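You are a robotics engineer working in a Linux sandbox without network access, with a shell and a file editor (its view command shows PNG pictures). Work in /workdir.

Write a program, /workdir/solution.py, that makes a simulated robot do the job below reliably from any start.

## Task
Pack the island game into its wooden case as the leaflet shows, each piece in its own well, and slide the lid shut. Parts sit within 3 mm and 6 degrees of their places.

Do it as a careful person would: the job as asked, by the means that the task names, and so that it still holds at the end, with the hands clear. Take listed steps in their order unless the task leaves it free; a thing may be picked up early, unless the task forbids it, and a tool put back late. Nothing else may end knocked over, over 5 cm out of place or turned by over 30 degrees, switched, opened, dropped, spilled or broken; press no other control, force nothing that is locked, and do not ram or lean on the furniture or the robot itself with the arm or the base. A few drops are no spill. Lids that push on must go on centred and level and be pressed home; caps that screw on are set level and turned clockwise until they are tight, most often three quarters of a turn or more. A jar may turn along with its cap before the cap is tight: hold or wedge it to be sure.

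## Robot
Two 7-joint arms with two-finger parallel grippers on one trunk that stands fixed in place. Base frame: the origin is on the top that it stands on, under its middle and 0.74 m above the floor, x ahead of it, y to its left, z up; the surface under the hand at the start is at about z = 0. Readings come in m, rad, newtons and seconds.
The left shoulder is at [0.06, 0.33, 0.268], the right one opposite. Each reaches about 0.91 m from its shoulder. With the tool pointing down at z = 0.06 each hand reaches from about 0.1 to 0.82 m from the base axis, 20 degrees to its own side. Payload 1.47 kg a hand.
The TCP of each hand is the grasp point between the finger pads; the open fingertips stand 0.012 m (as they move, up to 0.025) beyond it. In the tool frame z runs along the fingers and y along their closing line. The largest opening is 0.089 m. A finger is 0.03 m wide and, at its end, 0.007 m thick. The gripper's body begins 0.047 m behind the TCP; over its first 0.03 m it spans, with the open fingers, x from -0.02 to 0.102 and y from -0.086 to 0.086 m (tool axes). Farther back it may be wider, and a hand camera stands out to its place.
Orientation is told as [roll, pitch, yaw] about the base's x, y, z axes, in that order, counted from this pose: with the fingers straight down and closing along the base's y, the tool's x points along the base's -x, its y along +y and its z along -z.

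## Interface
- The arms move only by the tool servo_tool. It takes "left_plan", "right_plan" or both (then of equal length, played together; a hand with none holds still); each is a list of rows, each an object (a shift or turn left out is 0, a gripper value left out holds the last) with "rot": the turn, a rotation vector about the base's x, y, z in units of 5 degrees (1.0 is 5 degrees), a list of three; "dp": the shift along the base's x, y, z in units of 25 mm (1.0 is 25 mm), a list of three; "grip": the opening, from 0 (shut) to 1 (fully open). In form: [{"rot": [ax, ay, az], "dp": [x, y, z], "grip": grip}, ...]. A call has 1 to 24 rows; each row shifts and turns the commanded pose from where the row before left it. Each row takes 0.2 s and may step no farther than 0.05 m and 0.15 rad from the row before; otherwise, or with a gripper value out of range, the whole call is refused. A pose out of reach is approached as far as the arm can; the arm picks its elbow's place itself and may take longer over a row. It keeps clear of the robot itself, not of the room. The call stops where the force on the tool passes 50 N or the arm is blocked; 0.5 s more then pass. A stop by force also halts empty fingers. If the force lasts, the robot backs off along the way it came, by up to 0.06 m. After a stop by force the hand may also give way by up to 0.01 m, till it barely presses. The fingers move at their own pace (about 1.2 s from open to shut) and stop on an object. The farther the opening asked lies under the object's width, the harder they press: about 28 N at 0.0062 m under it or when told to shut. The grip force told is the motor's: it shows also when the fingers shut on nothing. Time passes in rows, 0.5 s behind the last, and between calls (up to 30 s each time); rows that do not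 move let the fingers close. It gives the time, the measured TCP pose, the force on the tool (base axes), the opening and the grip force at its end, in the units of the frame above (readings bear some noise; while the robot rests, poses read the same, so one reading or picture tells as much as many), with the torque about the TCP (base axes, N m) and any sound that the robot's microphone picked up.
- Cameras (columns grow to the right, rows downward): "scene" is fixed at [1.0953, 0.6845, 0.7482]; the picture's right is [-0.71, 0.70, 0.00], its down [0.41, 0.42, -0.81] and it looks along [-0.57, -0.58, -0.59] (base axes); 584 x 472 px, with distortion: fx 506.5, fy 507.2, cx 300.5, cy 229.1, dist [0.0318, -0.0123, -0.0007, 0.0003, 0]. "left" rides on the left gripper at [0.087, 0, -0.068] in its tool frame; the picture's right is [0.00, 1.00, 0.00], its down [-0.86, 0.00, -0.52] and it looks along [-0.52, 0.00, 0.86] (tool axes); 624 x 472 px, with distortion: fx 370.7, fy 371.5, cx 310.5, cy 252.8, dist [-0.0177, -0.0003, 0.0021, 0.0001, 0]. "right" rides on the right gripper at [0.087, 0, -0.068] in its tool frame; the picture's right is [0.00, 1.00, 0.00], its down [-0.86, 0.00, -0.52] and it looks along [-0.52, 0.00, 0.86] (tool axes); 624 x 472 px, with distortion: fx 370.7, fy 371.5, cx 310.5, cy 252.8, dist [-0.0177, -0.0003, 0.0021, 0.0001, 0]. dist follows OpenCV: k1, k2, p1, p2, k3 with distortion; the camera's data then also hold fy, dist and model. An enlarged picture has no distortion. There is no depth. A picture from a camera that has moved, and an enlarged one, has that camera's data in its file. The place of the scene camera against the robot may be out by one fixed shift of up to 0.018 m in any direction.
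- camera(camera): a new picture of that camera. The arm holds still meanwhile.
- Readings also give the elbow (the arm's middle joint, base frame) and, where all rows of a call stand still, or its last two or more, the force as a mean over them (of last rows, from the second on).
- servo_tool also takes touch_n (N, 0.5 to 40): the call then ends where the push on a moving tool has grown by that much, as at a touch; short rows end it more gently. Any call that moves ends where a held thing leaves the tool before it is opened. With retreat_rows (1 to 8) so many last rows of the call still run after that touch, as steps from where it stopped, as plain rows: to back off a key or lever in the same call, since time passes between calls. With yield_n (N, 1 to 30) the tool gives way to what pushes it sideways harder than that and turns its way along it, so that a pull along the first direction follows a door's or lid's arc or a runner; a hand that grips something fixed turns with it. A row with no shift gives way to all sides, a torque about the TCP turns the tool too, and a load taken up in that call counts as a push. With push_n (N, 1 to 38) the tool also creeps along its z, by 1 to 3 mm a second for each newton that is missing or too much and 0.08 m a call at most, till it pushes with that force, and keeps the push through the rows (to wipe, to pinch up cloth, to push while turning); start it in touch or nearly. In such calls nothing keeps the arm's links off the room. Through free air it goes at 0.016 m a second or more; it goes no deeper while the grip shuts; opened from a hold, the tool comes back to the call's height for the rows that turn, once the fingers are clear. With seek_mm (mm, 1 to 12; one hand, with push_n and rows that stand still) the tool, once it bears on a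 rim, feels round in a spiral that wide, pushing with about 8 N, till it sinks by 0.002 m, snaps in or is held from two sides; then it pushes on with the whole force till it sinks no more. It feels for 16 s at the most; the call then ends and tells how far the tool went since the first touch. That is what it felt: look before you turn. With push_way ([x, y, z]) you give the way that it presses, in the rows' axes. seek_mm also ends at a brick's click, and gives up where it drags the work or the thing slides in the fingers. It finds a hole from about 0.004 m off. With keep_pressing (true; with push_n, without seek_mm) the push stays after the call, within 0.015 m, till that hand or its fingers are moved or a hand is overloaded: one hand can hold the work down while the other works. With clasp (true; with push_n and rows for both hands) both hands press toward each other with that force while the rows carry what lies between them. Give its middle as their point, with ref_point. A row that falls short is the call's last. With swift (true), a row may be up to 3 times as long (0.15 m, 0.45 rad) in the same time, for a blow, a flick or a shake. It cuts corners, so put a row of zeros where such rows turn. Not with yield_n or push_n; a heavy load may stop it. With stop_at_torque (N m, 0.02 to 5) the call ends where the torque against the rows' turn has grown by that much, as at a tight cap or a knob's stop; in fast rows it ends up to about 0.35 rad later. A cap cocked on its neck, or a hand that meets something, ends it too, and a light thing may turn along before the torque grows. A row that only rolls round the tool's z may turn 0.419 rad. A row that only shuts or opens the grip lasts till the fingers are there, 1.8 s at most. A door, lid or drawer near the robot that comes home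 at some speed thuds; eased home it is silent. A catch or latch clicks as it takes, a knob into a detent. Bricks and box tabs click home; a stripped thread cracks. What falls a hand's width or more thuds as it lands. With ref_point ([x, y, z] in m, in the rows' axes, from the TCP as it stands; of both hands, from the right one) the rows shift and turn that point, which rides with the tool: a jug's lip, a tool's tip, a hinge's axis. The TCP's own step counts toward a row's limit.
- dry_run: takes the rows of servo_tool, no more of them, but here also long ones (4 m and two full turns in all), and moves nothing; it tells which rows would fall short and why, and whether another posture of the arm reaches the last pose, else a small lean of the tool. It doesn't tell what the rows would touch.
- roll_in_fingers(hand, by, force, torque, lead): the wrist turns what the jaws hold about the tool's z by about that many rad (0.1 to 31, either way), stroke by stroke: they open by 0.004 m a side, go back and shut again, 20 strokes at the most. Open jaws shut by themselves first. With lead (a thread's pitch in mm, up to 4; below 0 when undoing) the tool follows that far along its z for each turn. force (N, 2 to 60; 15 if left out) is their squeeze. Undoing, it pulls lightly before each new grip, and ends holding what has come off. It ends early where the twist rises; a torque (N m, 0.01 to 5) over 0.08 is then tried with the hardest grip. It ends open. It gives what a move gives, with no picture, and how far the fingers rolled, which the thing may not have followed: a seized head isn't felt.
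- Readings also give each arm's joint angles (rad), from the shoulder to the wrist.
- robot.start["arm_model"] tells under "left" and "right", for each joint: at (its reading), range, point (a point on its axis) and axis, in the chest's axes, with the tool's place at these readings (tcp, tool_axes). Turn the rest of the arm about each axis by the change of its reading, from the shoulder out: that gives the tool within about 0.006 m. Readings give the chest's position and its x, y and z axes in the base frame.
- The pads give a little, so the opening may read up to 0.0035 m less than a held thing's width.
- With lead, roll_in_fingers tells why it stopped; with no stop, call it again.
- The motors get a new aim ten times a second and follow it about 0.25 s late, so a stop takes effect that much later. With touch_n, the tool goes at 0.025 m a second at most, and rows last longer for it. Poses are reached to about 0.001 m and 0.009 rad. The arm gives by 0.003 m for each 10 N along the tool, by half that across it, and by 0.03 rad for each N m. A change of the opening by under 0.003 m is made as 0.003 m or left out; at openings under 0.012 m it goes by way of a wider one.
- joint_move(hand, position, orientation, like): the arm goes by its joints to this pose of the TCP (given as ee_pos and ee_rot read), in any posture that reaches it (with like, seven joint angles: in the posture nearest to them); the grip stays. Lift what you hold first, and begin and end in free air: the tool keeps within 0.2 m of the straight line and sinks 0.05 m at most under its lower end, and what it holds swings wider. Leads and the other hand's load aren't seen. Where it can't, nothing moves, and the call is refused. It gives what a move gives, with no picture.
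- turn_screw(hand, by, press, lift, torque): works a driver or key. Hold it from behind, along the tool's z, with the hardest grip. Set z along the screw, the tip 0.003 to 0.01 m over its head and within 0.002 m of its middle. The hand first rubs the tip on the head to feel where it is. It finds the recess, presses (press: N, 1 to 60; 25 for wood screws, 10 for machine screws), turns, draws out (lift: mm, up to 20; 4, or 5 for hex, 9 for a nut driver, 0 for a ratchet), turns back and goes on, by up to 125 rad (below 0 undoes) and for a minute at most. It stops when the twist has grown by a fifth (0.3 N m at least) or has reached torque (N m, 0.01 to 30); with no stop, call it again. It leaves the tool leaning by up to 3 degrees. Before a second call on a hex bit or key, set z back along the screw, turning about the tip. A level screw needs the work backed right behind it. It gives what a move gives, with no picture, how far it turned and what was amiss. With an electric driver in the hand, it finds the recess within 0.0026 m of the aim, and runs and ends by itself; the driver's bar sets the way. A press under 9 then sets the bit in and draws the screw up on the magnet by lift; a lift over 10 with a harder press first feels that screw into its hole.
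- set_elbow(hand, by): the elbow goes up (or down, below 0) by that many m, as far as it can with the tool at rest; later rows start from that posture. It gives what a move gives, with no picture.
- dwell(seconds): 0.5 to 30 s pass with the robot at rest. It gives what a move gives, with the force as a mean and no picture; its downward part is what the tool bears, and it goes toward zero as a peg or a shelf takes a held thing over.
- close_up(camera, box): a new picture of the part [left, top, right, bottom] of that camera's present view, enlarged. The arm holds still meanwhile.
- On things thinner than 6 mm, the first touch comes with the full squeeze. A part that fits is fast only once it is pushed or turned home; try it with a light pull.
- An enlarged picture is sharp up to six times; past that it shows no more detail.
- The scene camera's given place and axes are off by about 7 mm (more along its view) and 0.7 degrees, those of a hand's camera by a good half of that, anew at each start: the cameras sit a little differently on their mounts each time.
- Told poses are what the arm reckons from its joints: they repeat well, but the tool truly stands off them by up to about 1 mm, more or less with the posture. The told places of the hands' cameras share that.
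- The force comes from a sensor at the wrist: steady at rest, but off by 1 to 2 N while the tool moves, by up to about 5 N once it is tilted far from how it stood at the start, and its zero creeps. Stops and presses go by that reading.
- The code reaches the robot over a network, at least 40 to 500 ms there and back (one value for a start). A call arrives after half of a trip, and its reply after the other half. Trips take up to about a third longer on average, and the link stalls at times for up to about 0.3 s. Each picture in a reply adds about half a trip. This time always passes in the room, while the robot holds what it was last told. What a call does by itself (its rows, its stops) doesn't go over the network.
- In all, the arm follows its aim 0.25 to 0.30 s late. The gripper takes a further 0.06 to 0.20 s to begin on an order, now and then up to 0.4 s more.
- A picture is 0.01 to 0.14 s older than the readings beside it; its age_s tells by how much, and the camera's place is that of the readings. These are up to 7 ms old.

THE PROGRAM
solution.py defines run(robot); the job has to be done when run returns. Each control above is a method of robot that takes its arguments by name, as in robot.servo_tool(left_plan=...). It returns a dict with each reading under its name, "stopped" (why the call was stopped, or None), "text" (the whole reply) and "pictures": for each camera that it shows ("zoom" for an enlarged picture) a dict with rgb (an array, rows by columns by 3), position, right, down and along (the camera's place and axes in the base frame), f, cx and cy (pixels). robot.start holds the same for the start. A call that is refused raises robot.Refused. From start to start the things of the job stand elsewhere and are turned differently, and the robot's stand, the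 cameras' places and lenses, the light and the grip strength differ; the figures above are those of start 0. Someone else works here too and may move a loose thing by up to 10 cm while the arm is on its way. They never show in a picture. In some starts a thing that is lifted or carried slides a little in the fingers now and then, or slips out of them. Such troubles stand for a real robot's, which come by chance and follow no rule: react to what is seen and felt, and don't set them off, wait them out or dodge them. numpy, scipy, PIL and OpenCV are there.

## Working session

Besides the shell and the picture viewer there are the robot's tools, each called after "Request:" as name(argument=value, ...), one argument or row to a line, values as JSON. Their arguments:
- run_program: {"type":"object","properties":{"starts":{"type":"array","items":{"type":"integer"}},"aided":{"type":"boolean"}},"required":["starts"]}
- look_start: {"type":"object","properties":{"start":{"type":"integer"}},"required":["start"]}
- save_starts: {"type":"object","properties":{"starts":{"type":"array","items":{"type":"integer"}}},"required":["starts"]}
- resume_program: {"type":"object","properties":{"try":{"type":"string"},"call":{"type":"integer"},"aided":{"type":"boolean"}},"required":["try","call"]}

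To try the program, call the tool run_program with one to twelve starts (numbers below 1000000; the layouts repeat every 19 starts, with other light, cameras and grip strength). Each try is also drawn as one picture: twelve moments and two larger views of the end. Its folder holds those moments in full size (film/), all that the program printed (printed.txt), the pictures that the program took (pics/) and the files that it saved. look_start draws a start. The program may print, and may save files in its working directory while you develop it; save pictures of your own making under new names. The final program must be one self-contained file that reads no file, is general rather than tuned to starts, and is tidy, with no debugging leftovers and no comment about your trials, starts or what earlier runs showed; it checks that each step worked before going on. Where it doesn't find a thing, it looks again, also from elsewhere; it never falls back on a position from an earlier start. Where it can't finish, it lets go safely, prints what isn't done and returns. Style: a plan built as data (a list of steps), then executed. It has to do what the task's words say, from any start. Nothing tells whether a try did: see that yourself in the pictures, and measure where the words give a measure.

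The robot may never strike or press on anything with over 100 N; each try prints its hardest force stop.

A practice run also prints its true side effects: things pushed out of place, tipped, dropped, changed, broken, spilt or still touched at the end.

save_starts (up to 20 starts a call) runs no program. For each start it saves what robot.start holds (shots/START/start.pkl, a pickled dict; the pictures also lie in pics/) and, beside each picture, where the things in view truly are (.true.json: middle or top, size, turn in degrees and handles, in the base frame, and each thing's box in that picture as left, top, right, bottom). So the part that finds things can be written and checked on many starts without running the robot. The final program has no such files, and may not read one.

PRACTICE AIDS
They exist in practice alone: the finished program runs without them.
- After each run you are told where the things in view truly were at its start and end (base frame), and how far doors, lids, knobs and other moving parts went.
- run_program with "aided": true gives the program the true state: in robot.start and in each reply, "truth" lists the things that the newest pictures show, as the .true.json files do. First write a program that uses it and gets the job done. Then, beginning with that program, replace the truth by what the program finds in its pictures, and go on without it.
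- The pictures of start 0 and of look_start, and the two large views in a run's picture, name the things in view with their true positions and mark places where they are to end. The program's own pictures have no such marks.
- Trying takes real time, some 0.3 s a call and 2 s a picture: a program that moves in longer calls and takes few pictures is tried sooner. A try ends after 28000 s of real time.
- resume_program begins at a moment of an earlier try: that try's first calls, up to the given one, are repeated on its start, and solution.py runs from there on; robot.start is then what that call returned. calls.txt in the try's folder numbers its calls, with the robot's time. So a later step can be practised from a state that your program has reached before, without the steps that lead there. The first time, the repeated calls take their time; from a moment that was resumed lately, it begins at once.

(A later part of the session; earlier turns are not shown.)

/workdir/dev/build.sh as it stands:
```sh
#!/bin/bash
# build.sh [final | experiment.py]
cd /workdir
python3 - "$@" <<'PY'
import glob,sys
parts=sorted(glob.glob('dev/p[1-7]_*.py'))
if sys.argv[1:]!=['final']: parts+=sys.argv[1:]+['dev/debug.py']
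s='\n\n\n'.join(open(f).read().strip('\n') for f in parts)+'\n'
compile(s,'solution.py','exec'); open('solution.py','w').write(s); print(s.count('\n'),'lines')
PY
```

Request:
run_program(
  starts=[110,111,112,113,114,115,116,117,118,108,109],
)

```text
start 110: the program ran to its end; ended at 669 s after 369 calls; force stops 0; side effects: none; picture: runs/024_start110/film.png
truly, at the start (base frame, m): game case middle [0.548, 0.044, 0.032], turned -142.0 degrees; player box middle [0.414, -0.233, 0.023], turned 90.0 degrees; player box middle [0.414, -0.363, 0.023], turned 90.0 degrees; player box middle [0.414, -0.168, 0.023], turned 90.0 degrees; player box middle [0.414, -0.298, 0.023], turned 90.0 degrees; card deck middle [0.499, -0.208, 0.027], turned 90.0 degrees; card deck middle [0.499, -0.323, 0.027], turned 90.0 degrees; sand timer middle [0.584, -0.33, 0.017], turned -180.0 degrees; game die middle [0.584, -0.233, 0.015], turned 90.0 degrees; game die middle [0.608, 0.384, 0.015], turned 94.0 degrees; coin pot middle [0.614, 0.304, 0.022], turned 94.0 degrees; lighthouse pawn middle [0.584, -0.168, 0.026], turned 90.0 degrees; sliding lid middle [0.463, 0.401, 0.028], turned 106.0 degrees; island game leaflet middle [0.199, 0.019, 0.133], turned 95.0 degrees; island game tray middle [0.499, -0.263, 0.008], turned 90.0 degrees; island game tray middle [0.509, 0.377, 0.009], turned 94.0 degrees
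truly, at the end (base frame, m): game case middle [0.48, 0.015, 0.032], turned 90.0 degrees; sliding lid middle [0.481, 0.018, 0.064], turned 90.0 degrees; island game tray middle [0.509, 0.377, 0.009], turned 94.0 degrees; green shorts middle [0.286, -0.562, 0.036], its own corners (two of the hem, then the upper outer ends) [[0.246, -0.61, 0.005], [0.356, -0.591, 0.005], [0.373, -0.613, 0.03], [0.243, -0.653, 0.009]], the middle of its top edge [0.371, -0.57, 0.049], 19% lying open; clothes basket middle [0.295, -0.56, 0.043], turned 90.0 degrees; island game tray middle [0.499, -0.263, 0.008], turned 90.0 degrees
The game is packed and the lid is shut. cpu 68

start 111: the program ran to its end; ended at 574 s after 359 calls; force stops 0; side effects: none; picture: runs/024_start111/film.png
truly, at the start (base frame, m): game case middle [0.515, -0.005, 0.032], turned 94.0 degrees; player box middle [0.434, -0.281, 0.023], turned 89.0 degrees; player box middle [0.431, -0.411, 0.023], turned 89.0 degrees; player box middle [0.435, -0.216, 0.023], turned 89.0 degrees; player box middle [0.432, -0.346, 0.023], turned 89.0 degrees; card deck middle [0.519, -0.257, 0.027], turned 89.0 degrees; card deck middle [0.517, -0.372, 0.027], turned 89.0 degrees; sand timer middle [0.602, -0.381, 0.017], turned 179.0 degrees; game die middle [0.603, -0.284, 0.015], turned 89.0 degrees; game die middle [0.617, 0.324, 0.015], turned 94.0 degrees; coin pot middle [0.622, 0.244, 0.022], turned 94.0 degrees; lighthouse pawn middle [0.605, -0.219, 0.026], turned 89.0 degrees; sliding lid middle [0.475, 0.314, 0.028], turned 94.0 degrees; island game tray middle [0.517, 0.317, 0.009], turned 94.0 degrees; island game leaflet middle [0.209, -0.034, 0.133], turned 92.0 degrees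; island game tray middle [0.518, -0.312, 0.008], turned 89.0 degrees
truly, at the end (base frame, m): game case middle [0.515, -0.005, 0.032], turned 93.0 degrees; sliding lid middle [0.514, -0.002, 0.064], turned 93.0 degrees; island game tray middle [0.517, 0.317, 0.009], turned 94.0 degrees; island game tray middle [0.518, -0.312, 0.008], turned 89.0 degrees; green shorts middle [0.286, -0.612, 0.036], its own corners (two of the hem, then the upper outer ends) [[0.246, -0.66, 0.005], [0.356, -0.641, 0.005], [0.373, -0.663, 0.03], [0.243, -0.703, 0.009]], the middle of its top edge [0.371, -0.62, 0.049], 19% lying open; clothes basket middle [0.295, -0.61, 0.043], turned 90.0 degrees
the yellow box is not between the fingers. The game is packed and the lid is shut. cpu 73

start 112: the program ran to its end; ended at 666 s after 395 calls; force stops 0; side effects: none; picture: runs/024_start112/film.png
truly, at the start (base frame, m): game case middle [0.504, 0.092, 0.032], turned -83.0 degrees; player box middle [0.43, -0.185, 0.023], turned 90.0 degrees; player box middle [0.43, -0.315, 0.023], turned 90.0 degrees; player box middle [0.43, -0.12, 0.023], turned 90.0 degrees; player box middle [0.43, -0.25, 0.023], turned 90.0 degrees; card deck middle [0.515, -0.16, 0.027], turned 90.0 degrees; card deck middle [0.515, -0.275, 0.027], turned 90.0 degrees; sand timer middle [0.6, -0.282, 0.017], turned -180.0 degrees; game die middle [0.6, -0.185, 0.015], turned 90.0 degrees; game die middle [0.61, 0.428, 0.015], turned 94.0 degrees; coin pot middle [0.615, 0.348, 0.022], turned 94.0 degrees; lighthouse pawn middle [0.6, -0.12, 0.026], turned 90.0 degrees; sliding lid middle [0.468, 0.419, 0.028], turned 94.0 degrees; island game tray middle [0.51, 0.422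, 0.009], turned 94.0 degrees; island game leaflet middle [0.244, 0.011, 0.133], turned 87.0 degrees; island game tray middle [0.515, -0.215, 0.008], turned 90.0 degrees
truly, at the end (base frame, m): game case middle [0.479, 0.062, 0.032], turned 90.0 degrees; sliding lid middle [0.479, 0.066, 0.064], turned 90.0 degrees; island game tray middle [0.51, 0.422, 0.009], turned 94.0 degrees; green shorts middle [0.286, -0.512, 0.036], its own corners (two of the hem, then the upper outer ends) [[0.246, -0.56, 0.005], [0.356, -0.54, 0.005], [0.373, -0.563, 0.03], [0.243, -0.603, 0.009]], the middle of its top edge [0.371, -0.52, 0.049], 19% lying open; clothes basket middle [0.295, -0.51, 0.043], turned 90.0 degrees; island game tray middle [0.515, -0.215, 0.008], turned 90.0 degrees
the green box slipped out of the fingers. The game is packed and the lid is shut. cpu 73

start 113: the program ran to its end; ended at 635 s after 399 calls; force stops 0; side effects: none; picture: runs/024_start113/film.png
truly, at the start (base frame, m): game case middle [0.537, 0.086, 0.032], turned -35.0 degrees; player box middle [0.43, -0.185, 0.023], turned 90.0 degrees; player box middle [0.43, -0.315, 0.023], turned 90.0 degrees; player box middle [0.43, -0.12, 0.023], turned 90.0 degrees; player box middle [0.43, -0.25, 0.023], turned 90.0 degrees; card deck middle [0.515, -0.16, 0.027], turned 90.0 degrees; card deck middle [0.515, -0.275, 0.027], turned 90.0 degrees; sand timer middle [0.6, -0.282, 0.017], turned -180.0 degrees; game die middle [0.6, -0.185, 0.015], turned 90.0 degrees; game die middle [0.633, 0.433, 0.015], turned 89.0 degrees; coin pot middle [0.631, 0.353, 0.022], turned 89.0 degrees; lighthouse pawn middle [0.6, -0.12, 0.026], turned 90.0 degrees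; sliding lid middle [0.475, 0.529, 0.028], turned -12.0 degrees; island game leaflet middle [0.207, -0.027, 0.133], turned 98.0 degrees; island game tray middle [0.533, 0.435, 0.009], turned 89.0 degrees; island game tray middle [0.515, -0.215, 0.008], turned 90.0 degrees
truly, at the end (base frame, m): game case middle [0.48, 0.062, 0.032], turned 90.0 degrees; sliding lid middle [0.481, 0.067, 0.064], turned 90.0 degrees; island game tray middle [0.533, 0.435, 0.009], turned 89.0 degrees; green shorts middle [0.286, -0.512, 0.036], its own corners (two of the hem, then the upper outer ends) [[0.246, -0.56, 0.005], [0.356, -0.54, 0.005], [0.373, -0.563, 0.03], [0.243, -0.603, 0.009]], the middle of its top edge [0.371, -0.52, 0.049], 19% lying open; clothes basket middle [0.295, -0.51, 0.043], turned 90.0 degrees; island game tray middle [0.515, -0.215, 0.008], turned 90.0 degrees
the lid slipped out of the fingers. The game is packed and the lid is shut. cpu 69

start 114: the program ran to its end; ended at 618 s after 394 calls; force stops 0; side effects: none; picture: runs/024_start114/film.png
truly, at the start (base frame, m): game case middle [0.503, 0.002, 0.032], turned 158.0 degrees; player box middle [0.444, -0.285, 0.023], turned 89.0 degrees; player box middle [0.443, -0.415, 0.023], turned 89.0 degrees; player box middle [0.445, -0.22, 0.023], turned 89.0 degrees; player box middle [0.444, -0.35, 0.023], turned 89.0 degrees; card deck middle [0.529, -0.26, 0.027], turned 89.0 degrees; card deck middle [0.528, -0.375, 0.027], turned 89.0 degrees; sand timer middle [0.613, -0.384, 0.017], turned 179.0 degrees; game die middle [0.614, -0.286, 0.015], turned 89.0 degrees; game die middle [0.64, 0.291, 0.015], turned 90.0 degrees; coin pot middle [0.64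, 0.211, 0.022], turned 90.0 degrees; lighthouse pawn middle [0.615, -0.221, 0.026], turned 89.0 degrees; sliding lid middle [0.403, 0.371, 0.027], turned -26.0 degrees; island game tray middle [0.54, 0.29, 0.009], turned 90.0 degrees; island game leaflet middle [0.213, 0.006, 0.133], turned 96.0 degrees; island game tray middle [0.529, -0.315, 0.008], turned 89.0 degrees
truly, at the end (base frame, m): game case middle [0.477, -0.001, 0.032], turned 90.0 degrees; sliding lid middle [0.477, 0.003, 0.064], turned 90.0 degrees; island game tray middle [0.529, -0.315, 0.008], turned 89.0 degrees; island game tray middle [0.54, 0.29, 0.009], turned 90.0 degrees; green shorts middle [0.286, -0.612, 0.036], its own corners (two of the hem, then the upper outer ends) [[0.246, -0.66, 0.005], [0.356, -0.64, 0.005], [0.373, -0.663, 0.03], [0.243, -0.703, 0.009]], the middle of its top edge [0.371, -0.62, 0.049], 19% lying open; clothes basket middle [0.295, -0.61, 0.043], turned 90.0 degrees
the case has moved. The game is packed and the lid is shut. cpu 67

start 115: the program ran to its end; ended at 553 s after 367 calls; force stops 0; side effects: none; picture: runs/024_start115/film.png
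truly, at the start (base frame, m): game case middle [0.532, -0.003, 0.032], turned 88.0 degrees; player box middle [0.424, -0.283, 0.023], turned 90.0 degrees; player box middle [0.424, -0.413, 0.023], turned 90.0 degrees; player box middle [0.424, -0.218, 0.023], turned 90.0 degrees; player box middle [0.424, -0.348, 0.023], turned 90.0 degrees; card deck middle [0.509, -0.258, 0.027], turned 90.0 degrees; card deck middle [0.509, -0.373, 0.027], turned 90.0 degrees; sand timer middle [0.594, -0.38, 0.017], turned -180.0 degrees; game die middle [0.594, -0.282, 0.015], turned 90.0 degrees; game die middle [0.617, 0.293, 0.015], turned 89.0 degrees; coin pot middle [0.615, 0.213, 0.022], turned 89.0 degrees; lighthouse pawn middle [0.594, -0.217, 0.026], turned 90.0 degrees; sliding lid middle [0.475, 0.296, 0.028], turned 89.0 degrees; island game tray middle [0.517, 0.295, 0.009], turned 89.0 degrees; island game leaflet middle [0.202, -0.069, 0.133], turned 90.0 degrees; island game tray middle [0.509, -0.313, 0.008], turned 90.0 degrees
truly, at the end (base frame, m): game case middle [0.532, -0.003, 0.032], turned 88.0 degrees; sliding lid middle [0.533, 0.001, 0.064], turned 88.0 degrees; island game tray middle [0.509, -0.313, 0.008], turned 90.0 degrees; island game tray middle [0.517, 0.295, 0.009], turned 89.0 degrees; green shorts middle [0.286, -0.612, 0.036], its own corners (two of the hem, then the upper outer ends) [[0.246, -0.66, 0.005], [0.356, -0.64, 0.005], [0.373, -0.663, 0.03], [0.243, -0.703, 0.009]], the middle of its top edge [0.371, -0.62, 0.049], 19% lying open; clothes basket middle [0.295, -0.61, 0.043], turned 90.0 degrees
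the yellow box has moved. The game is packed and the lid is shut. cpu 72

start 116: the program ran to its end; ended at 551 s after 359 calls; force stops 0; side effects: none; picture: runs/024_start116/film.png
truly, at the start (base frame, m): game case middle [0.503, 0.124, 0.032], turned -5.0 degrees; player box middle [0.445, -0.173, 0.023], turned 83.0 degrees; player box middle [0.429, -0.302, 0.023], turned 83.0 degrees; player box middle [0.453, -0.109, 0.023], turned 83.0 degrees; player box middle [0.437, -0.238, 0.023], turned 83.0 degrees; card deck middle [0.533, -0.159, 0.027], turned 83.0 degrees; card deck middle [0.519, -0.273, 0.027], turned 83.0 degrees; sand timer middle [0.602, -0.291, 0.017], turned 173.0 degrees; game die middle [0.614, -0.194, 0.015], turned 83.0 degrees; game die middle [0.614, 0.445, 0.015], turned 90.0 degrees; coin pot middle [0.614, 0.365, 0.022], turned 90.0 degrees; lighthouse pawn middle [0.622, -0.13, 0.026], turned 83.0 degrees; sliding lid middle [0.472, 0.445, 0.028], turned 90.0 degrees; island game leaflet middle [0.217, 0.073, 0.133], turned 90.0 degrees; island game tray middle [0.514, 0.445, 0.009], turned 90.0 degrees; island game tray middle [0.526, -0.213, 0.008], turned 83.0 degrees
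truly, at the end (base frame, m): game case middle [0.457, 0.081, 0.032], turned 90.0 degrees; sliding lid middle [0.457, 0.085, 0.064], turned 90.0 degrees; island game tray middle [0.514, 0.445, 0.009], turned 90.0 degrees; green shorts middle [0.286, -0.512, 0.036], its own corners (two of the hem, then the upper outer ends) [[0.246, -0.56, 0.005], [0.356, -0.54, 0.005], [0.373, -0.563, 0.03], [0.243, -0.603, 0.009]], the middle of its top edge [0.371, -0.52, 0.049], 19% lying open; clothes basket middle [0.295, -0.51, 0.043], turned 90.0 degrees; island game tray middle [0.526, -0.213, 0.008], turned 83.0 degrees
The game is packed and the lid is shut. cpu 64

start 117: the program ran to its end; ended at 592 s after 368 calls; force stops 0; side effects: none; picture: runs/024_start117/film.png
truly, at the start (base frame, m): game case middle [0.566, -0.019, 0.032], turned 8.0 degrees; player box middle [0.43, -0.285, 0.023], turned 90.0 degrees; player box middle [0.43, -0.415, 0.023], turned 90.0 degrees; player box middle [0.43, -0.22, 0.023], turned 90.0 degrees; player box middle [0.43, -0.35, 0.023], turned 90.0 degrees; card deck middle [0.515, -0.26, 0.027], turned 90.0 degrees; card deck middle [0.515, -0.375, 0.027], turned 90.0 degrees; sand timer middle [0.6, -0.382, 0.017], turned -180.0 degrees; game die middle [0.6, -0.285, 0.015], turned 90.0 degrees; game die middle [0.601, 0.294, 0.015], turned 88.0 degrees; coin pot middle [0.598, 0.214, 0.022], turned 88.0 degrees; lighthouse pawn middle [0.6, -0.22, 0.026], turned 90.0 degrees; sliding lid middle [0.472, 0.237, 0.027], turned 90.0 degrees; island game leaflet middle [0.235, 0.007, 0.133], turned 91.0 degrees; island game tray middle [0.515, -0.315, 0.008], turned 90.0 degrees; island game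 tray middle [0.501, 0.297, 0.009], turned 88.0 degrees
truly, at the end (base frame, m): game case middle [0.48, -0.012, 0.032], turned 90.0 degrees; sliding lid middle [0.48, -0.008, 0.064], turned 90.0 degrees; island game tray middle [0.515, -0.315, 0.008], turned 90.0 degrees; island game tray middle [0.501, 0.297, 0.009], turned 88.0 degrees; green shorts middle [0.286, -0.612, 0.036], its own corners (two of the hem, then the upper outer ends) [[0.246, -0.66, 0.005], [0.356, -0.64, 0.005], [0.373, -0.663, 0.03], [0.243, -0.703, 0.009]], the middle of its top edge [0.371, -0.62, 0.049], 19% lying open; clothes basket middle [0.295, -0.61, 0.043], turned 90.0 degrees
The game is packed and the lid is shut. cpu 62

start 118: the program ran to its end; ended at 614 s after 394 calls; force stops 0; side effects: none; picture: runs/024_start118/film.png
truly, at the start (base frame, m): game case middle [0.491, 0.098, 0.032], turned 89.0 degrees; player box middle [0.43, -0.185, 0.023], turned 90.0 degrees; player box middle [0.43, -0.315, 0.023], turned 90.0 degrees; player box middle [0.43, -0.12, 0.023], turned 90.0 degrees; player box middle [0.43, -0.25, 0.023], turned 90.0 degrees; card deck middle [0.515, -0.16, 0.027], turned 90.0 degrees; card deck middle [0.515, -0.275, 0.027], turned 90.0 degrees; sand timer middle [0.6, -0.282, 0.017], turned -180.0 degrees; game die middle [0.6, -0.185, 0.015], turned 90.0 degrees; game die middle [0.619, 0.455, 0.015], turned 97.0 degrees; coin pot middle [0.628, 0.376, 0.022], turned 97.0 degrees; lighthouse pawn middle [0.6, -0.12, 0.026], turned 90.0 degrees; sliding lid middle [0.44, 0.556, 0.027], turned -133.0 degrees; island game tray middle [0.515, -0.215, 0.008], turned 90.0 degrees; island game leaflet middle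 [0.201, -0.038, 0.133], turned 90.0 degrees; island game tray middle [0.519, 0.444, 0.009], turned 97.0 degrees
truly, at the end (base frame, m): game case middle [0.48, 0.062, 0.032], turned 90.0 degrees; sliding lid middle [0.48, 0.066, 0.064], turned 90.0 degrees; island game tray middle [0.519, 0.443, 0.009], turned 97.0 degrees; green shorts middle [0.286, -0.512, 0.036], its own corners (two of the hem, then the upper outer ends) [[0.246, -0.56, 0.005], [0.356, -0.54, 0.005], [0.373, -0.563, 0.03], [0.243, -0.603, 0.009]], the middle of its top edge [0.371, -0.52, 0.049], 19% lying open; clothes basket middle [0.295, -0.51, 0.043], turned 90.0 degrees; island game tray middle [0.515, -0.215, 0.008], turned 90.0 degrees
The game is packed and the lid is shut. cpu 71

start 108: the program ran to its end; ended at 606 s after 371 calls; force stops 0; side effects: none; picture: runs/024_start108/film.png
truly, at the start (base frame, m): game case middle [0.541, 0.098, 0.032], turned 6.0 degrees; player box middle [0.43, -0.185, 0.023], turned 90.0 degrees; player box middle [0.43, -0.315, 0.023], turned 90.0 degrees; player box middle [0.43, -0.12, 0.023], turned 90.0 degrees; player box middle [0.43, -0.25, 0.023], turned 90.0 degrees; card deck middle [0.515, -0.16, 0.027], turned 90.0 degrees; card deck middle [0.515, -0.275, 0.027], turned 90.0 degrees; sand timer middle [0.6, -0.283, 0.017], turned -180.0 degrees; game die middle [0.6, -0.185, 0.015], turned 90.0 degrees; game die middle [0.631, 0.365, 0.015], turned 89.0 degrees; coin pot middle [0.629, 0.285, 0.022], turned 89.0 degrees; lighthouse pawn middle [0.6, -0.12, 0.026], turned 90.0 degrees; sliding lid middle [0.489, 0.369, 0.028], turned 89.0 degrees; island game leaflet middle [0.2, 0.011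, 0.133], turned 101.0 degrees; island game tray middle [0.531, 0.367, 0.009], turned 89.0 degrees; island game tray middle [0.515, -0.215, 0.008], turned 90.0 degrees
truly, at the end (base frame, m): game case middle [0.479, 0.06, 0.032], turned 90.0 degrees; sliding lid middle [0.479, 0.064, 0.064], turned 90.0 degrees; island game tray middle [0.531, 0.367, 0.009], turned 89.0 degrees; green shorts middle [0.286, -0.512, 0.036], its own corners (two of the hem, then the upper outer ends) [[0.246, -0.56, 0.005], [0.356, -0.541, 0.005], [0.373, -0.563, 0.03], [0.243, -0.603, 0.009]], the middle of its top edge [0.371, -0.52, 0.049], 19% lying open; clothes basket middle [0.295, -0.51, 0.043], turned 90.0 degrees; island game tray middle [0.515, -0.215, 0.008], turned 90.0 degrees
The game is packed and the lid is shut. cpu 68

start 109: the program ran to its end; ended at 684 s after 392 calls; force stops 0; side effects: none; picture: runs/024_start109/film.png
truly, at the start (base frame, m): game case middle [0.495, 0.03, 0.032], turned -79.0 degrees; player box middle [0.39, -0.237, 0.023], turned 88.0 degrees; player box middle [0.386, -0.367, 0.023], turned 88.0 degrees; player box middle [0.392, -0.172, 0.023], turned 88.0 degrees; player box middle [0.388, -0.302, 0.023], turned 88.0 degrees; card deck middle [0.476, -0.214, 0.027], turned 88.0 degrees; card deck middle [0.472, -0.329, 0.027], turned 88.0 degrees; sand timer middle [0.557, -0.339, 0.017], turned 178.0 degrees; game die middle [0.56, -0.242, 0.015], turned 88.0 degrees; game die middle [0.58, 0.374, 0.015], turned 96.0 degrees; coin pot middle [0.589, 0.294, 0.022], turned 96.0 degrees; lighthouse pawn middle [0.562, -0.177, 0.026], turned 88.0 degrees; sliding lid middle [0.438, 0.358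, 0.028], turned 96.0 degrees; island game tray middle [0.474, -0.269, 0.008], turned 88.0 degrees; island game leaflet middle [0.192, 0.01, 0.133], turned 94.0 degrees; island game tray middle [0.48, 0.363, 0.009], turned 96.0 degrees
truly, at the end (base frame, m): game case middle [0.479, 0.012, 0.032], turned 90.0 degrees; sliding lid middle [0.479, 0.015, 0.064], turned 90.0 degrees; island game tray middle [0.48, 0.363, 0.009], turned 96.0 degrees; island game tray middle [0.474, -0.269, 0.008], turned 88.0 degrees; clothes basket middle [0.245, -0.56, 0.043], turned 90.0 degrees; green shorts middle [0.236, -0.562, 0.036], its own corners (two of the hem, then the upper outer ends) [[0.196, -0.61, 0.005], [0.306, -0.591, 0.005], [0.323, -0.613, 0.03], [0.193, -0.653, 0.009]], the middle of its top edge [0.321, -0.57, 0.049], 19% lying open
The game is packed and the lid is shut. cpu 83
```

```bash
cd /workdir && cp solution.py dev/good_024.py; cat dev/chk.py dev/lg.sh dev/lq.sh dev/at.sh; python3 dev/chk.py 024
```

```text
from vt import *
import re
ims=[]
for d in sorted(glob.glob('runs/%s*'%sys.argv[1])):
    V,start,calls=runviews(d); L=open(d+'/log.txt').read()
    m=re.findall(r'shows_seated second die \[V(\d+) V(\d+)\]',L)
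    if not m: print(d,'no review'); continue
    v=V[int(m[-1][0])]; C=v.snap['poses']['case']
    u,w=np.meshgrid(np.arange(-125,125,.5),np.arange(95,-95,-.5))
    im=np.ascontiguousarray(v.sample(v.project(apply(C,np.stack([u,w,u*0+35],-1)))).clip(0,255).astype('u1')[:,:,::-1])
    cv2.putText(im,d[5:],(5,16),0,.55,(0,255,0),2); ims.append(im)
while len(ims)%4: ims.append(ims[0]*0)
cv2.imwrite('dev/m.png',cv2.resize(np.vstack([np.hstack(ims[i:i+4]) for i in range(0,len(ims),4)]),None,fx=.8,fy=.8,interpolation=cv2.INTER_AREA))
#!/bin/bash
# lg.sh run [from-pattern]
sed 's/ q3 [-0-9.]* */ /; s/[0-9]* (\(right\|left\) hand): the force on the tool changed by as much as was asked/TOUCH/; s/{.touch_n.: \([0-9.]*\)}/t\1/' /workdir/runs/$1/log.txt | cut -c1-${W:-160}
#!/bin/bash
# lq.sh RUN from-pattern : quiet log
n=$(grep -n "$2" /workdir/runs/$1/log.txt | head -1 | cut -d: -f1)
/workdir/dev/lg.sh $1 | tail -n +${n:-1} | grep -v "refit \|detect \|follow\|refine \|find_tray\|< inspect\|> locate\|> spot\|< spot\|> measure_load" | sed 's/ T [-0-9.]* [-0-9.]* [-0-9.]* / /; s/^ *//'
#!/bin/bash
# at.sh RUN call before after
n=$(grep -n "#$2 t" /workdir/runs/$1/log.txt | head -1 | cut -d: -f1)
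W=${W:-170} /workdir/dev/lg.sh $1 | sed -n "$((n-$3)),$((n+$4))p" | grep -v "follow\|detect " | sed 's/ T [-0-9.]* [-0-9.]* [-0-9.]* / /; s/^ *//'
echo ---
```

View /workdir/dev/m.png

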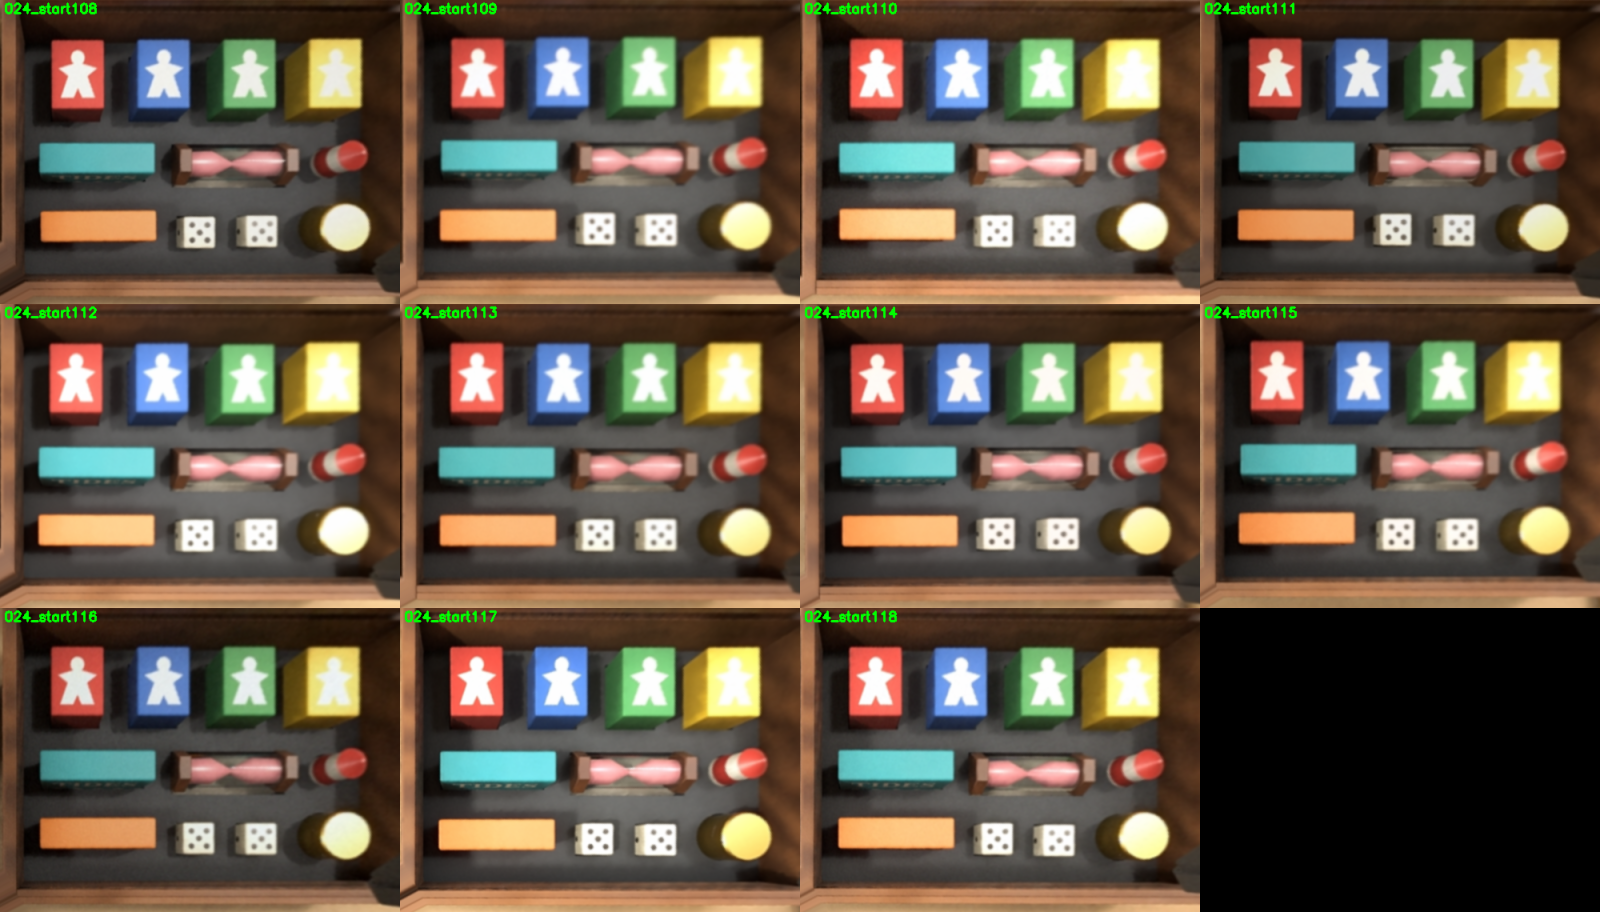

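```bash
cd /workdir && for s in 111 114; do n=$(grep -n "^Trying" runs/024_start$s/log.txt | head -1 | cut -d: -f1); dev/lg.sh 024_start$s | sed -n "$((n-22)),$((n+3))p" | sed 's/ T [-0-9.]* [-0-9.]* [-0-9.]* / /; s/^ *//'; echo ----; done
```

```text
> glance yellow box
#94 t166 r j (465.1 -332.1 130.7 y-159.9 l6.9) F 0.1 -0.1 0.1 g88.8/0 
> follow yellow box V95
refit yellow box [V95] (431.6 -344.8 23.0 y89.1 l0.0) 3.00 => (432.0 -344.7 23.0 y89.2 l0.0) e0.99 p0.96 s1.00 m0.98
< follow True
refit yellow box [V95] (432.0 -344.7 23.0 y89.2 l0.0) 3.00 => (432.0 -344.7 23.0 y89.2 l0.0) e0.99 p0.96 s1.00 m0.98
refit orange deck [V95] (516.2 -371.0 27.0 y89.2 l0.0) 3.00 => (516.3 -371.5 27.0 y89.0 l0.0) e0.95 p0.96 s1.00 m0.95
< glance True
> advance yellow box
> plan_move yellow box [(462.9 70.5 24.8 y93.5 l0.0)]
choose_grip => [[(-0.0 -0.0 22.1 y90.0 l0.0) 32.00 48.00] (462.9 70.5 24.8 y93.5 l0.0)]
< plan_move [right [(-0.0 -0.0 22.1 y90.0 l0.0) 32.00 48.00] (462.9 70.5 24.8 y93.5 l0.0) True]
> take right yellow box [(-0.0 -0.0 22.1 y90.0 l0.0) 32.00 48.00]
#96 t169 r j (432.3 -344.9 99.6 y179.4 l0.3) F 0.1 -0.2 0.2 g88.8/0 
#97 t171 r s (432.0 -344.5 99.5 y179.4 l0.2) F 0.0 -0.1 0.2 g47.7/0 
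> follow yellow box V98
refit yellow box [V98] (432.0 -344.7 23.0 y89.2 l0.0) 3.00 => (431.9 -344.8 23.0 y88.9 l0.0) e0.98 p0.98 s1.00 m0.98
< follow True
#99 t172 r s (431.9 -344.7 102.8 y178.9 l0.2) F 0.0 0.0 0.1 g47.7/0 
#100 t174 r s (431.4 -345.4 64.8 y178.9 l0.2) F -0.2 0.1 0.1 g47.7/0 t5 
#101 t176 r s (431.7 -345.2 44.8 y178.9 l0.2) F 0.0 -0.1 0.2 g47.7/0 t4 
refit yellow box [V102] (431.9 -344.8 23.0 y88.9 l0.0) 1.50 => (432.7 -343.9 23.0 y87.4 l0.0) e0.22 p0.00 s1.00 m0.15
Trying to put the yellow box into its well: the yellow box is not between the fingers.
> let_go 
> pack yellow box
> arrange_case 
----
detect second die V30 => [(640.7 290.4 10.0 y-1.1 l0.0) e0.87 p0.93 s1.00 m0.89 (640.8 290.4 10.0 y88.9 l0.0) e0.85 p0.91 s1.00 m0.87 (640.8 290.4 10.0 y-91.3
< spot True
find_tray => [(540.6 290.0 0.0 y1.0 l0.0) 0.89240366]
> arrange_case 
> glance case
#31 t74 l j (480.6 449.1 260.6 y-179.9 l0.1) F 0.2 -0.2 0.6 g88.8/0 
#32 t77 r j (526.6 4.2 179.6 y179.9 l10.9) F -0.4 -0.1 0.0 g88.8/0 
> follow case V33
refit case [V33] (503.1 2.9 0.0 y158.4 l0.0) 3.00 => (503.3 1.7 0.0 y158.2 l0.0) e0.92 p0.96 s0.96 m0.94
< follow True
< glance True
> carry case [left right] (480.0 0.0 0.0 y90.0 l0.0)
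> take left case [(0.0 81.0 52.8 y-0.0 l0.0) 8 20]
#34 t80 r j (479.9 -450.5 260.2 y180.0 l0.2) F -0.1 -0.3 0.3 g88.8/0 
#35 t83 l j (472.9 -75.6 99.8 y158.4 l0.2) F 0.2 -0.2 0.0 g88.8/0 
#36 t85 l s (473.3 -74.4 100.4 y158.4 l0.1) F 0.0 -0.1 0.1 g20.0/0 
> follow case V37
refit case [V37] (503.3 1.7 0.0 y158.2 l0.0) 3.00 => (504.7 6.6 0.0 y157.9 l0.0) e0.21 p0.24 s0.52 m0.22
> spot case V37
detect case V37 => [(565.2 -1.0 0.0 y157.8 l0.0) e0.88 p0.97 s0.34 m0.86 (523.7 21.2 0.0 y-14.0 l0.0) e0.18 p0.50 s0.39 m0.29 (557.2 21.5 0.0 y-48.5 l0.0) 
< spot True
< follow False
Trying to stand the case so that the lid can slide in: the case has moved.
> let_go 
> arrange_case 
> glance case
----
```

```bash
cd /workdir && dev/lq.sh 024_start113 "> feed_lid" | head -90
```

```text
> feed_lid 
lid_shortfall  => inf
> arrange_case 
> examine lid
> inspect lid (475.3 530.0 16.7 y-12.4 l0.0)
#297 t488 l j (475.5 467.1 192.3 y90.0 l0.9) F 0.6 -0.5 0.1 g88.8/0 
#299 t492 l j (475.4 593.2 191.8 y-90.1 l0.8) F 0.3 -0.5 -0.2 g88.8/0 
#301 t495 l j (538.8 529.7 192.3 y-179.9 l0.8) F 0.7 -0.3 0.0 g88.8/0 
< locate True
> carry lid [left] (480.4 313.4 56.0 y90.0 l0.0)
> take left lid [(108.5 0.0 31.0 y90.0 l0.0) 14 36]
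#303 t502 l j (581.6 506.2 99.6 y77.6 l0.2) F 0.6 -0.3 -0.2 g88.8/0 
#304 t503 l s (581.2 506.3 99.7 y77.7 l0.2) F 0.5 -0.4 -0.1 g36.0/0 
#306 t505 l s (580.9 506.4 104.1 y77.7 l0.5) F 0.6 -0.2 0.0 g36.0/0 
#307 t507 l s (580.7 506.4 68.3 y77.7 l0.5) F 0.6 -0.3 0.0 g36.0/0 t5 
#308 t509 l s (580.5 506.2 47.8 y77.7 l0.5) F 0.6 -0.1 -0.2 g36.0/0 t4 
#310 t511 l s (580.8 506.2 48.2 y77.7 l0.5) F 0.7 -0.1 -0.1 g14.1/28 
> bring left (480.4 313.4 56.0 y90.0 l0.0)
#312 t514 l s (580.8 505.1 104.0 y77.7 l0.5) F 0.7 -0.3 -1.3 g14.1/28 t12 
#314 t516 l j (583.3 397.3 103.6 y77.7 l0.5) F 0.4 0.2 -1.0 g14.1/28 
#316 t518 l j (586.0 290.8 104.5 y77.7 l0.3) F 0.7 -0.3 0.0 g0.0/22 and): the held thing left the tool
Trying to feed the lid into its grooves: the lid slipped out of the fingers.
> let_go 
> feed_lid 
> examine lid
> find lid
#317 t521 l j (490.4 313.8 239.8 y-179.8 l19.4) F 0.6 -0.5 -0.2 g0.0/22 
#318 t523 l s (490.6 313.7 239.8 y-179.9 l19.3) F 0.6 -0.5 -0.2 g88.8/0 
> inspect lid (485.5 314.7 17.0 y-14.5 l0.0)
#320 t527 l j (485.6 251.3 192.5 y90.0 l0.6) F 0.5 -0.2 0.0 g88.8/0 
#322 t531 l j (485.5 377.6 192.6 y-89.8 l0.8) F 0.7 -0.6 0.1 g88.8/0 
#324 t534 l j (548.9 314.2 192.6 y179.9 l0.7) F 0.6 -0.2 0.1 g88.8/0 
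< locate True
> glance case
#326 t539 l j (479.3 449.9 260.3 y180.0 l0.2) F 1.0 -0.3 0.0 g88.8/0 
#327 t542 r j (504.3 62.8 179.3 y179.9 l11.1) F -0.5 0.4 0.4 g88.8/0 
< glance True
lid_shortfall  => inf
> arrange_case 
> examine lid
> inspect lid (485.1 314.7 16.0 y-14.5 l0.9)
#329 t544 r j (479.6 -451.4 259.9 y179.9 l0.1) F 0.1 0.7 0.1 g88.8/0 
#330 t546 l j (485.1 251.1 191.3 y90.0 l1.0) F 0.7 -0.3 0.0 g88.8/0 
#332 t551 l j (484.9 377.6 191.2 y-90.1 l0.7) F 0.5 -0.5 0.1 g88.8/0 
#334 t554 l j (548.7 314.5 191.2 y-179.9 l1.0) F 0.9 -0.2 -0.1 g88.8/0 
< locate True
> carry lid [left] (479.6 313.2 56.0 y90.0 l0.0)
> take left lid [(108.5 0.0 31.0 y90.0 l0.0) 14 36]
#336 t561 l j (590.4 286.6 100.5 y75.3 l1.0) F 0.6 -0.1 0.0 g88.8/0 
#337 t562 l s (590.2 286.5 100.4 y75.4 l1.0) F 0.6 -0.3 0.0 g36.0/0 
#339 t564 l s (590.2 285.5 104.4 y75.3 l1.0) F 0.5 -0.3 -0.1 g36.0/0 
#340 t566 l s (590.2 285.9 67.6 y75.3 l1.0) F 0.4 -0.1 0.0 g36.0/0 t5 
#341 t568 l s (590.5 285.8 47.1 y75.4 l1.0) F 0.7 -0.3 0.2 g36.0/0 t4 
#343 t570 l s (590.5 285.8 47.4 y75.4 l1.0) F 0.4 0.0 0.3 g14.1/28 
> bring left (479.6 313.2 56.0 y90.0 l0.0)
#345 t573 l s (590.3 286.2 103.8 y75.4 l0.2) F 0.6 -0.4 -0.8 g14.1/28 t12 
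#347 t574 l j (587.2 285.7 103.4 y75.4 l0.2) F 0.8 -0.2 -0.9 g14.1/28 
#349 t576 l j (585.1 285.0 103.5 y75.4 l0.2) F 0.7 -0.2 -1.1 g14.1/28 
#351 t578 l j (587.6 324.6 103.6 y96.2 l0.3) F 0.6 -0.2 -1.2 g14.1/27 
#353 t580 l j (577.0 362.4 104.2 y117.2 l0.3) F 0.6 -0.2 -1.1 g14.1/27 
#355 t581 l j (552.4 394.4 103.9 y137.9 l0.4) F 0.3 -0.1 -0.9 g14.1/28 
#357 t583 l j (518.9 414.7 103.9 y159.2 l0.3) F 0.6 -0.1 -1.1 g14.1/28 
#359 t585 l j (479.9 422.0 103.2 y-179.9 l0.5) F 0.7 0.1 -1.2 g14.1/28 
< carry left
> sight_lid 110
#361 t590 r j (479.3 58.1 237.8 y89.9 l10.7) F -0.1 0.4 0.5 g88.8/0 
lid_shortfall  => inf
< sight_lid inf
> enter_lid 0
> steer_lid 240 2.50
#364 t593 l s (481.2 416.1 87.0 y-179.9 l0.3) F 0.6 -0.3 -0.9 g14.1/28 t2.5 
< steer_lid True
> sight_lid 110
lid_shortfall  => 239.22
< sight_lid 239.22
> steer_lid 235 2.50
#367 t595 l s (481.7 411.8 87.5 y180.0 l0.3) F 0.6 -0.1 -1.0 g14.1/28 t2.5 
< steer_lid True
> steer_lid 220 2.50
#368 t596 l s (481.3 396.2 87.5 y180.0 l0.2) F 0.4 0.0 -0.6 g14.1/28 t2.5 
< steer_lid True
lid_shortfall  => 219.32
< enter_lid True
lid_shortfall  => 219.32
lid_shortfall  => 219.32
> steer_lid 210
#369 t597 l s (481.2 387.1 85.2 y-179.9 l0.2) F 0.8 0.1 -0.9 g14.1/28 t2.5 
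< steer_lid True
> steer_lid 170
#370 t600 l s (481.4 346.1 84.8 y-180.0 l0.3) F 0.7 -0.1 -1.0 g14.1/28 t2.5 
```

```bash
cd /workdir && dev/build.sh dev/faults.py; cat dev/fs.py
```

```text
2234 lines
import sys,re,glob,pickle
for d in sorted(glob.glob('runs/%s*'%sys.argv[1])):
    print(d); cur=None; out=''
    for l in open(d+'/log.txt'):
        l=l.strip()
        if l.startswith('> pack ') and l[7:]!=cur:
            if len(out)>len(cur or '')+22: print(out[:int(sys.argv[2]) if sys.argv[2:] else 330])
            cur=l[7:]; out=' '+cur+':'
        m=re.match(r'#(\d+)',l)
        if m: n=m[1]
        if l.startswith('FAULT'): out+=' DROP#'+n
        if l.startswith('refit') and ' 2.00 False' in l: last=re.sub(r'\.\d(?=[ )])','',l.split('=> ')[1].split(' e')[0])+l[-5:]
        if l.startswith('< locate') and cur: out+=' '+last if 'True' in l else ' NOLOC'
        if l.startswith('< plan_move'): out+=' seat' if 'True]' in l else ' lay'
        if l.startswith('Trying') and 'slipped' not in l: out+=' !'+l.split(': ')[1].replace('the '+cur,'')[:22]+'#'+n
        if l.startswith('> review'): break
    print(out[:330])
```

Request:
run_program(
  starts=[49,53,55,58],
  aided=true,
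)

```text
start 49: the program ran to its end; ended at 1577 s after 890 calls; force stops 0; side effects: none; picture: runs/025_start49/film.png
truly, at the start (base frame, m): game case middle [0.541, -0.003, 0.032], turned -82.0 degrees; player box middle [0.43, -0.285, 0.023], turned 90.0 degrees; player box middle [0.43, -0.415, 0.023], turned 90.0 degrees; player box middle [0.43, -0.22, 0.023], turned 90.0 degrees; player box middle [0.43, -0.35, 0.023], turned 90.0 degrees; card deck middle [0.515, -0.26, 0.027], turned 90.0 degrees; card deck middle [0.515, -0.375, 0.027], turned 90.0 degrees; sand timer middle [0.6, -0.383, 0.017], turned -180.0 degrees; game die middle [0.6, -0.285, 0.015], turned 90.0 degrees; game die middle [0.607, 0.316, 0.015], turned 90.0 degrees; coin pot middle [0.606, 0.236, 0.022], turned 90.0 degrees; lighthouse pawn middle [0.6, -0.22, 0.026], turned 90.0 degrees; sliding lid middle [0.413, 0.383, 0.027], turned 28.0 degrees; island game leaflet middle [0.201, 0.002, 0.133], turned 89.0 degrees; island game tray middle [0.515, -0.315, 0.008], turned 90.0 degrees; island game tray middle [0.507, 0.316, 0.009], turned 90.0 degrees
truly, at the end (base frame, m): game case middle [0.48, -0.001, 0.032], turned 90.0 degrees; sliding lid middle [0.481, 0.003, 0.064], turned 90.0 degrees; island game tray middle [0.507, 0.316, 0.009], turned 90.0 degrees; island game tray middle [0.515, -0.315, 0.008], turned 90.0 degrees; green shorts middle [0.286, -0.612, 0.036], its own corners (two of the hem, then the upper outer ends) [[0.246, -0.66, 0.005], [0.356, -0.641, 0.005], [0.373, -0.663, 0.03], [0.243, -0.703, 0.009]], the middle of its top edge [0.371, -0.62, 0.049], 19% lying open; clothes basket middle [0.295, -0.61, 0.043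], turned 90.0 degrees
The game is packed cpu 303

start 53: the program ran to its end; ended at 1508 s after 827 calls; force stops 0; side effects: none; picture: runs/025_start53/film.png
truly, at the start (base frame, m): game case middle [0.548, 0.044, 0.032], turned -142.0 degrees; player box middle [0.414, -0.233, 0.023], turned 90.0 degrees; player box middle [0.414, -0.363, 0.023], turned 90.0 degrees; player box middle [0.414, -0.168, 0.023], turned 90.0 degrees; player box middle [0.414, -0.298, 0.023], turned 90.0 degrees; card deck middle [0.499, -0.208, 0.027], turned 90.0 degrees; card deck middle [0.499, -0.323, 0.027], turned 90.0 degrees; sand timer middle [0.584, -0.33, 0.017], turned -180.0 degrees; game die middle [0.584, -0.233, 0.015], turned 90.0 degrees; game die middle [0.608, 0.384, 0.015], turned 94.0 degrees; coin pot middle [0.614, 0.304, 0.022], turned 94.0 degrees; lighthouse pawn middle [0.584, -0.168, 0.026], turned 90.0 degrees; sliding lid middle [0.463, 0.401, 0.028], turned 106.0 degrees; island game tray middle [0.499, -0.263, 0.008], turned 90.0 degrees; island game leaflet middle [0.199, 0.019, 0.133], turned 95.0 degrees; island game tray middle [0.509, 0.377, 0.009], turned 94.0 degrees
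truly, at the end (base frame, m): game case middle [0.479, 0.013, 0.032], turned 90.0 degrees; player box middle [0.433, -0.064, 0.025], turned 90.0 degrees; player box middle [0.433, -0.013, 0.025], turned 90.0 degrees; player box middle [0.433, 0.04, 0.025], turned 90.0 degrees; player box middle [0.433, 0.092, 0.025], turned 90.0 degrees; card deck middle [0.485, -0.053, 0.028], turned 90.0 degrees; card deck middle [0.525, -0.053, 0.028], turned 90.0 degrees; sand timer middle [0.485, 0.038, 0.023], turned -180.0 degrees; game die middle [0.529, 0.013, 0.023], turned 90.0 degrees; game die middle [0.524, 0.154, 0.013], turned -162.0 degrees; coin pot middle [0.526, 0.099, 0.026], turned -6.0 degrees; lighthouse pawn middle [0.482, 0.102, 0.03], turned 163.0 degrees; sliding lid middle [0.463, 0.401, 0.028], turned 106.0 degrees; island game tray middle [0.509, 0.377, 0.009], turned 94.0 degrees; green shorts middle [0.286, -0.562, 0.036], its own corners (two of the hem, then the upper outer ends) [[0.246, -0.61, 0.005], [0.356, -0.59, 0.005], [0.373, -0.613, 0.03], [0.243, -0.653, 0.009]], the middle of its top edge [0.371, -0.57, 0.049], 19% lying open; clothes basket middle [0.295, -0.56, 0.043], turned 90.0 degrees
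there is no way to take the second die. the right hand did not get where it should.x3 Not done put the second die into its well cpu 345

start 55: the program ran to its end; ended at 1256 s after 622 calls; force stops 0; side effects: none; picture: runs/025_start55/film.png
truly, at the start (base frame, m): game case middle [0.504, 0.092, 0.032], turned -83.0 degrees; player box middle [0.43, -0.185, 0.023], turned 90.0 degrees; player box middle [0.43, -0.315, 0.023], turned 90.0 degrees; player box middle [0.43, -0.12, 0.023], turned 90.0 degrees; player box middle [0.43, -0.25, 0.023], turned 90.0 degrees; card deck middle [0.515, -0.16, 0.027], turned 90.0 degrees; card deck middle [0.515, -0.275, 0.027], turned 90.0 degrees; sand timer middle [0.6, -0.282, 0.017], turned -180.0 degrees; game die middle [0.6, -0.185, 0.015], turned 90.0 degrees; game die middle [0.61, 0.428, 0.015], turned 94.0 degrees; coin pot middle [0.615, 0.348, 0.022], turned 94.0 degrees; lighthouse pawn middle [0.6, -0.12, 0.026], turned 90.0 degrees; sliding lid middle [0.468, 0.419, 0.028], turned 94.0 degrees; island game leaflet middle [0.244, 0.011, 0.133], turned 87.0 degrees; island game tray middle [0.51, 0.422, 0.009], turned 94.0 degrees; island game tray middle [0.515, -0.215, 0.008], turned 90.0 degrees
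truly, at the end (base frame, m): game case middle [0.48, 0.063, 0.032], turned 90.0 degrees; sliding lid middle [0.479, 0.067, 0.064], turned 90.0 degrees; island game tray middle [0.51, 0.422, 0.009], turned 94.0 degrees; green shorts middle [0.286, -0.512, 0.036], its own corners (two of the hem, then the upper outer ends) [[0.246, -0.56, 0.005], [0.356, -0.54, 0.005], [0.373, -0.563, 0.03], [0.243, -0.603, 0.009]], the middle of its top edge [0.371, -0.52, 0.049], 19% lying open; clothes basket middle [0.295, -0.51, 0.043], turned 90.0 degrees; island game tray middle [0.515, -0.215, 0.008], turned 90.0 degrees
The game is packed cpu 178

start 58: the program ran to its end; ended at 1373 s after 785 calls; force stops 0; side effects: none; picture: runs/025_start58/film.png
truly, at the start (base frame, m): game case middle [0.532, -0.003, 0.032], turned 88.0 degrees; player box middle [0.424, -0.283, 0.023], turned 90.0 degrees; player box middle [0.424, -0.413, 0.023], turned 90.0 degrees; player box middle [0.424, -0.218, 0.023], turned 90.0 degrees; player box middle [0.424, -0.348, 0.023], turned 90.0 degrees; card deck middle [0.509, -0.258, 0.027], turned 90.0 degrees; card deck middle [0.509, -0.373, 0.027], turned 90.0 degrees; sand timer middle [0.594, -0.38, 0.017], turned -180.0 degrees; game die middle [0.594, -0.282, 0.015], turned 90.0 degrees; game die middle [0.617, 0.293, 0.015], turned 89.0 degrees; coin pot middle [0.615, 0.213, 0.022], turned 89.0 degrees; lighthouse pawn middle [0.594, -0.217, 0.026], turned 90.0 degrees; sliding lid middle [0.475, 0.296, 0.028], turned 89.0 degrees; island game tray middle [0.509, -0.313, 0.008], turned 90.0 degrees; island game leaflet middle [0.202, -0.069, 0.133], turned 90.0 degrees; island game tray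 middle [0.517, 0.295, 0.009], turned 89.0 degrees
truly, at the end (base frame, m): game case middle [0.532, -0.003, 0.032], turned 88.0 degrees; sliding lid middle [0.532, 0.001, 0.064], turned 88.0 degrees; island game tray middle [0.509, -0.313, 0.008], turned 90.0 degrees; island game tray middle [0.517, 0.295, 0.009], turned 89.0 degrees; green shorts middle [0.286, -0.612, 0.036], its own corners (two of the hem, then the upper outer ends) [[0.246, -0.66, 0.005], [0.356, -0.64, 0.005], [0.373, -0.663, 0.03], [0.243, -0.703, 0.009]], the middle of its top edge [0.371, -0.62, 0.049], 19% lying open; clothes basket middle [0.295, -0.61, 0.043], turned 90.0 degrees
the red box has moved. The game is packed cpu 232
```

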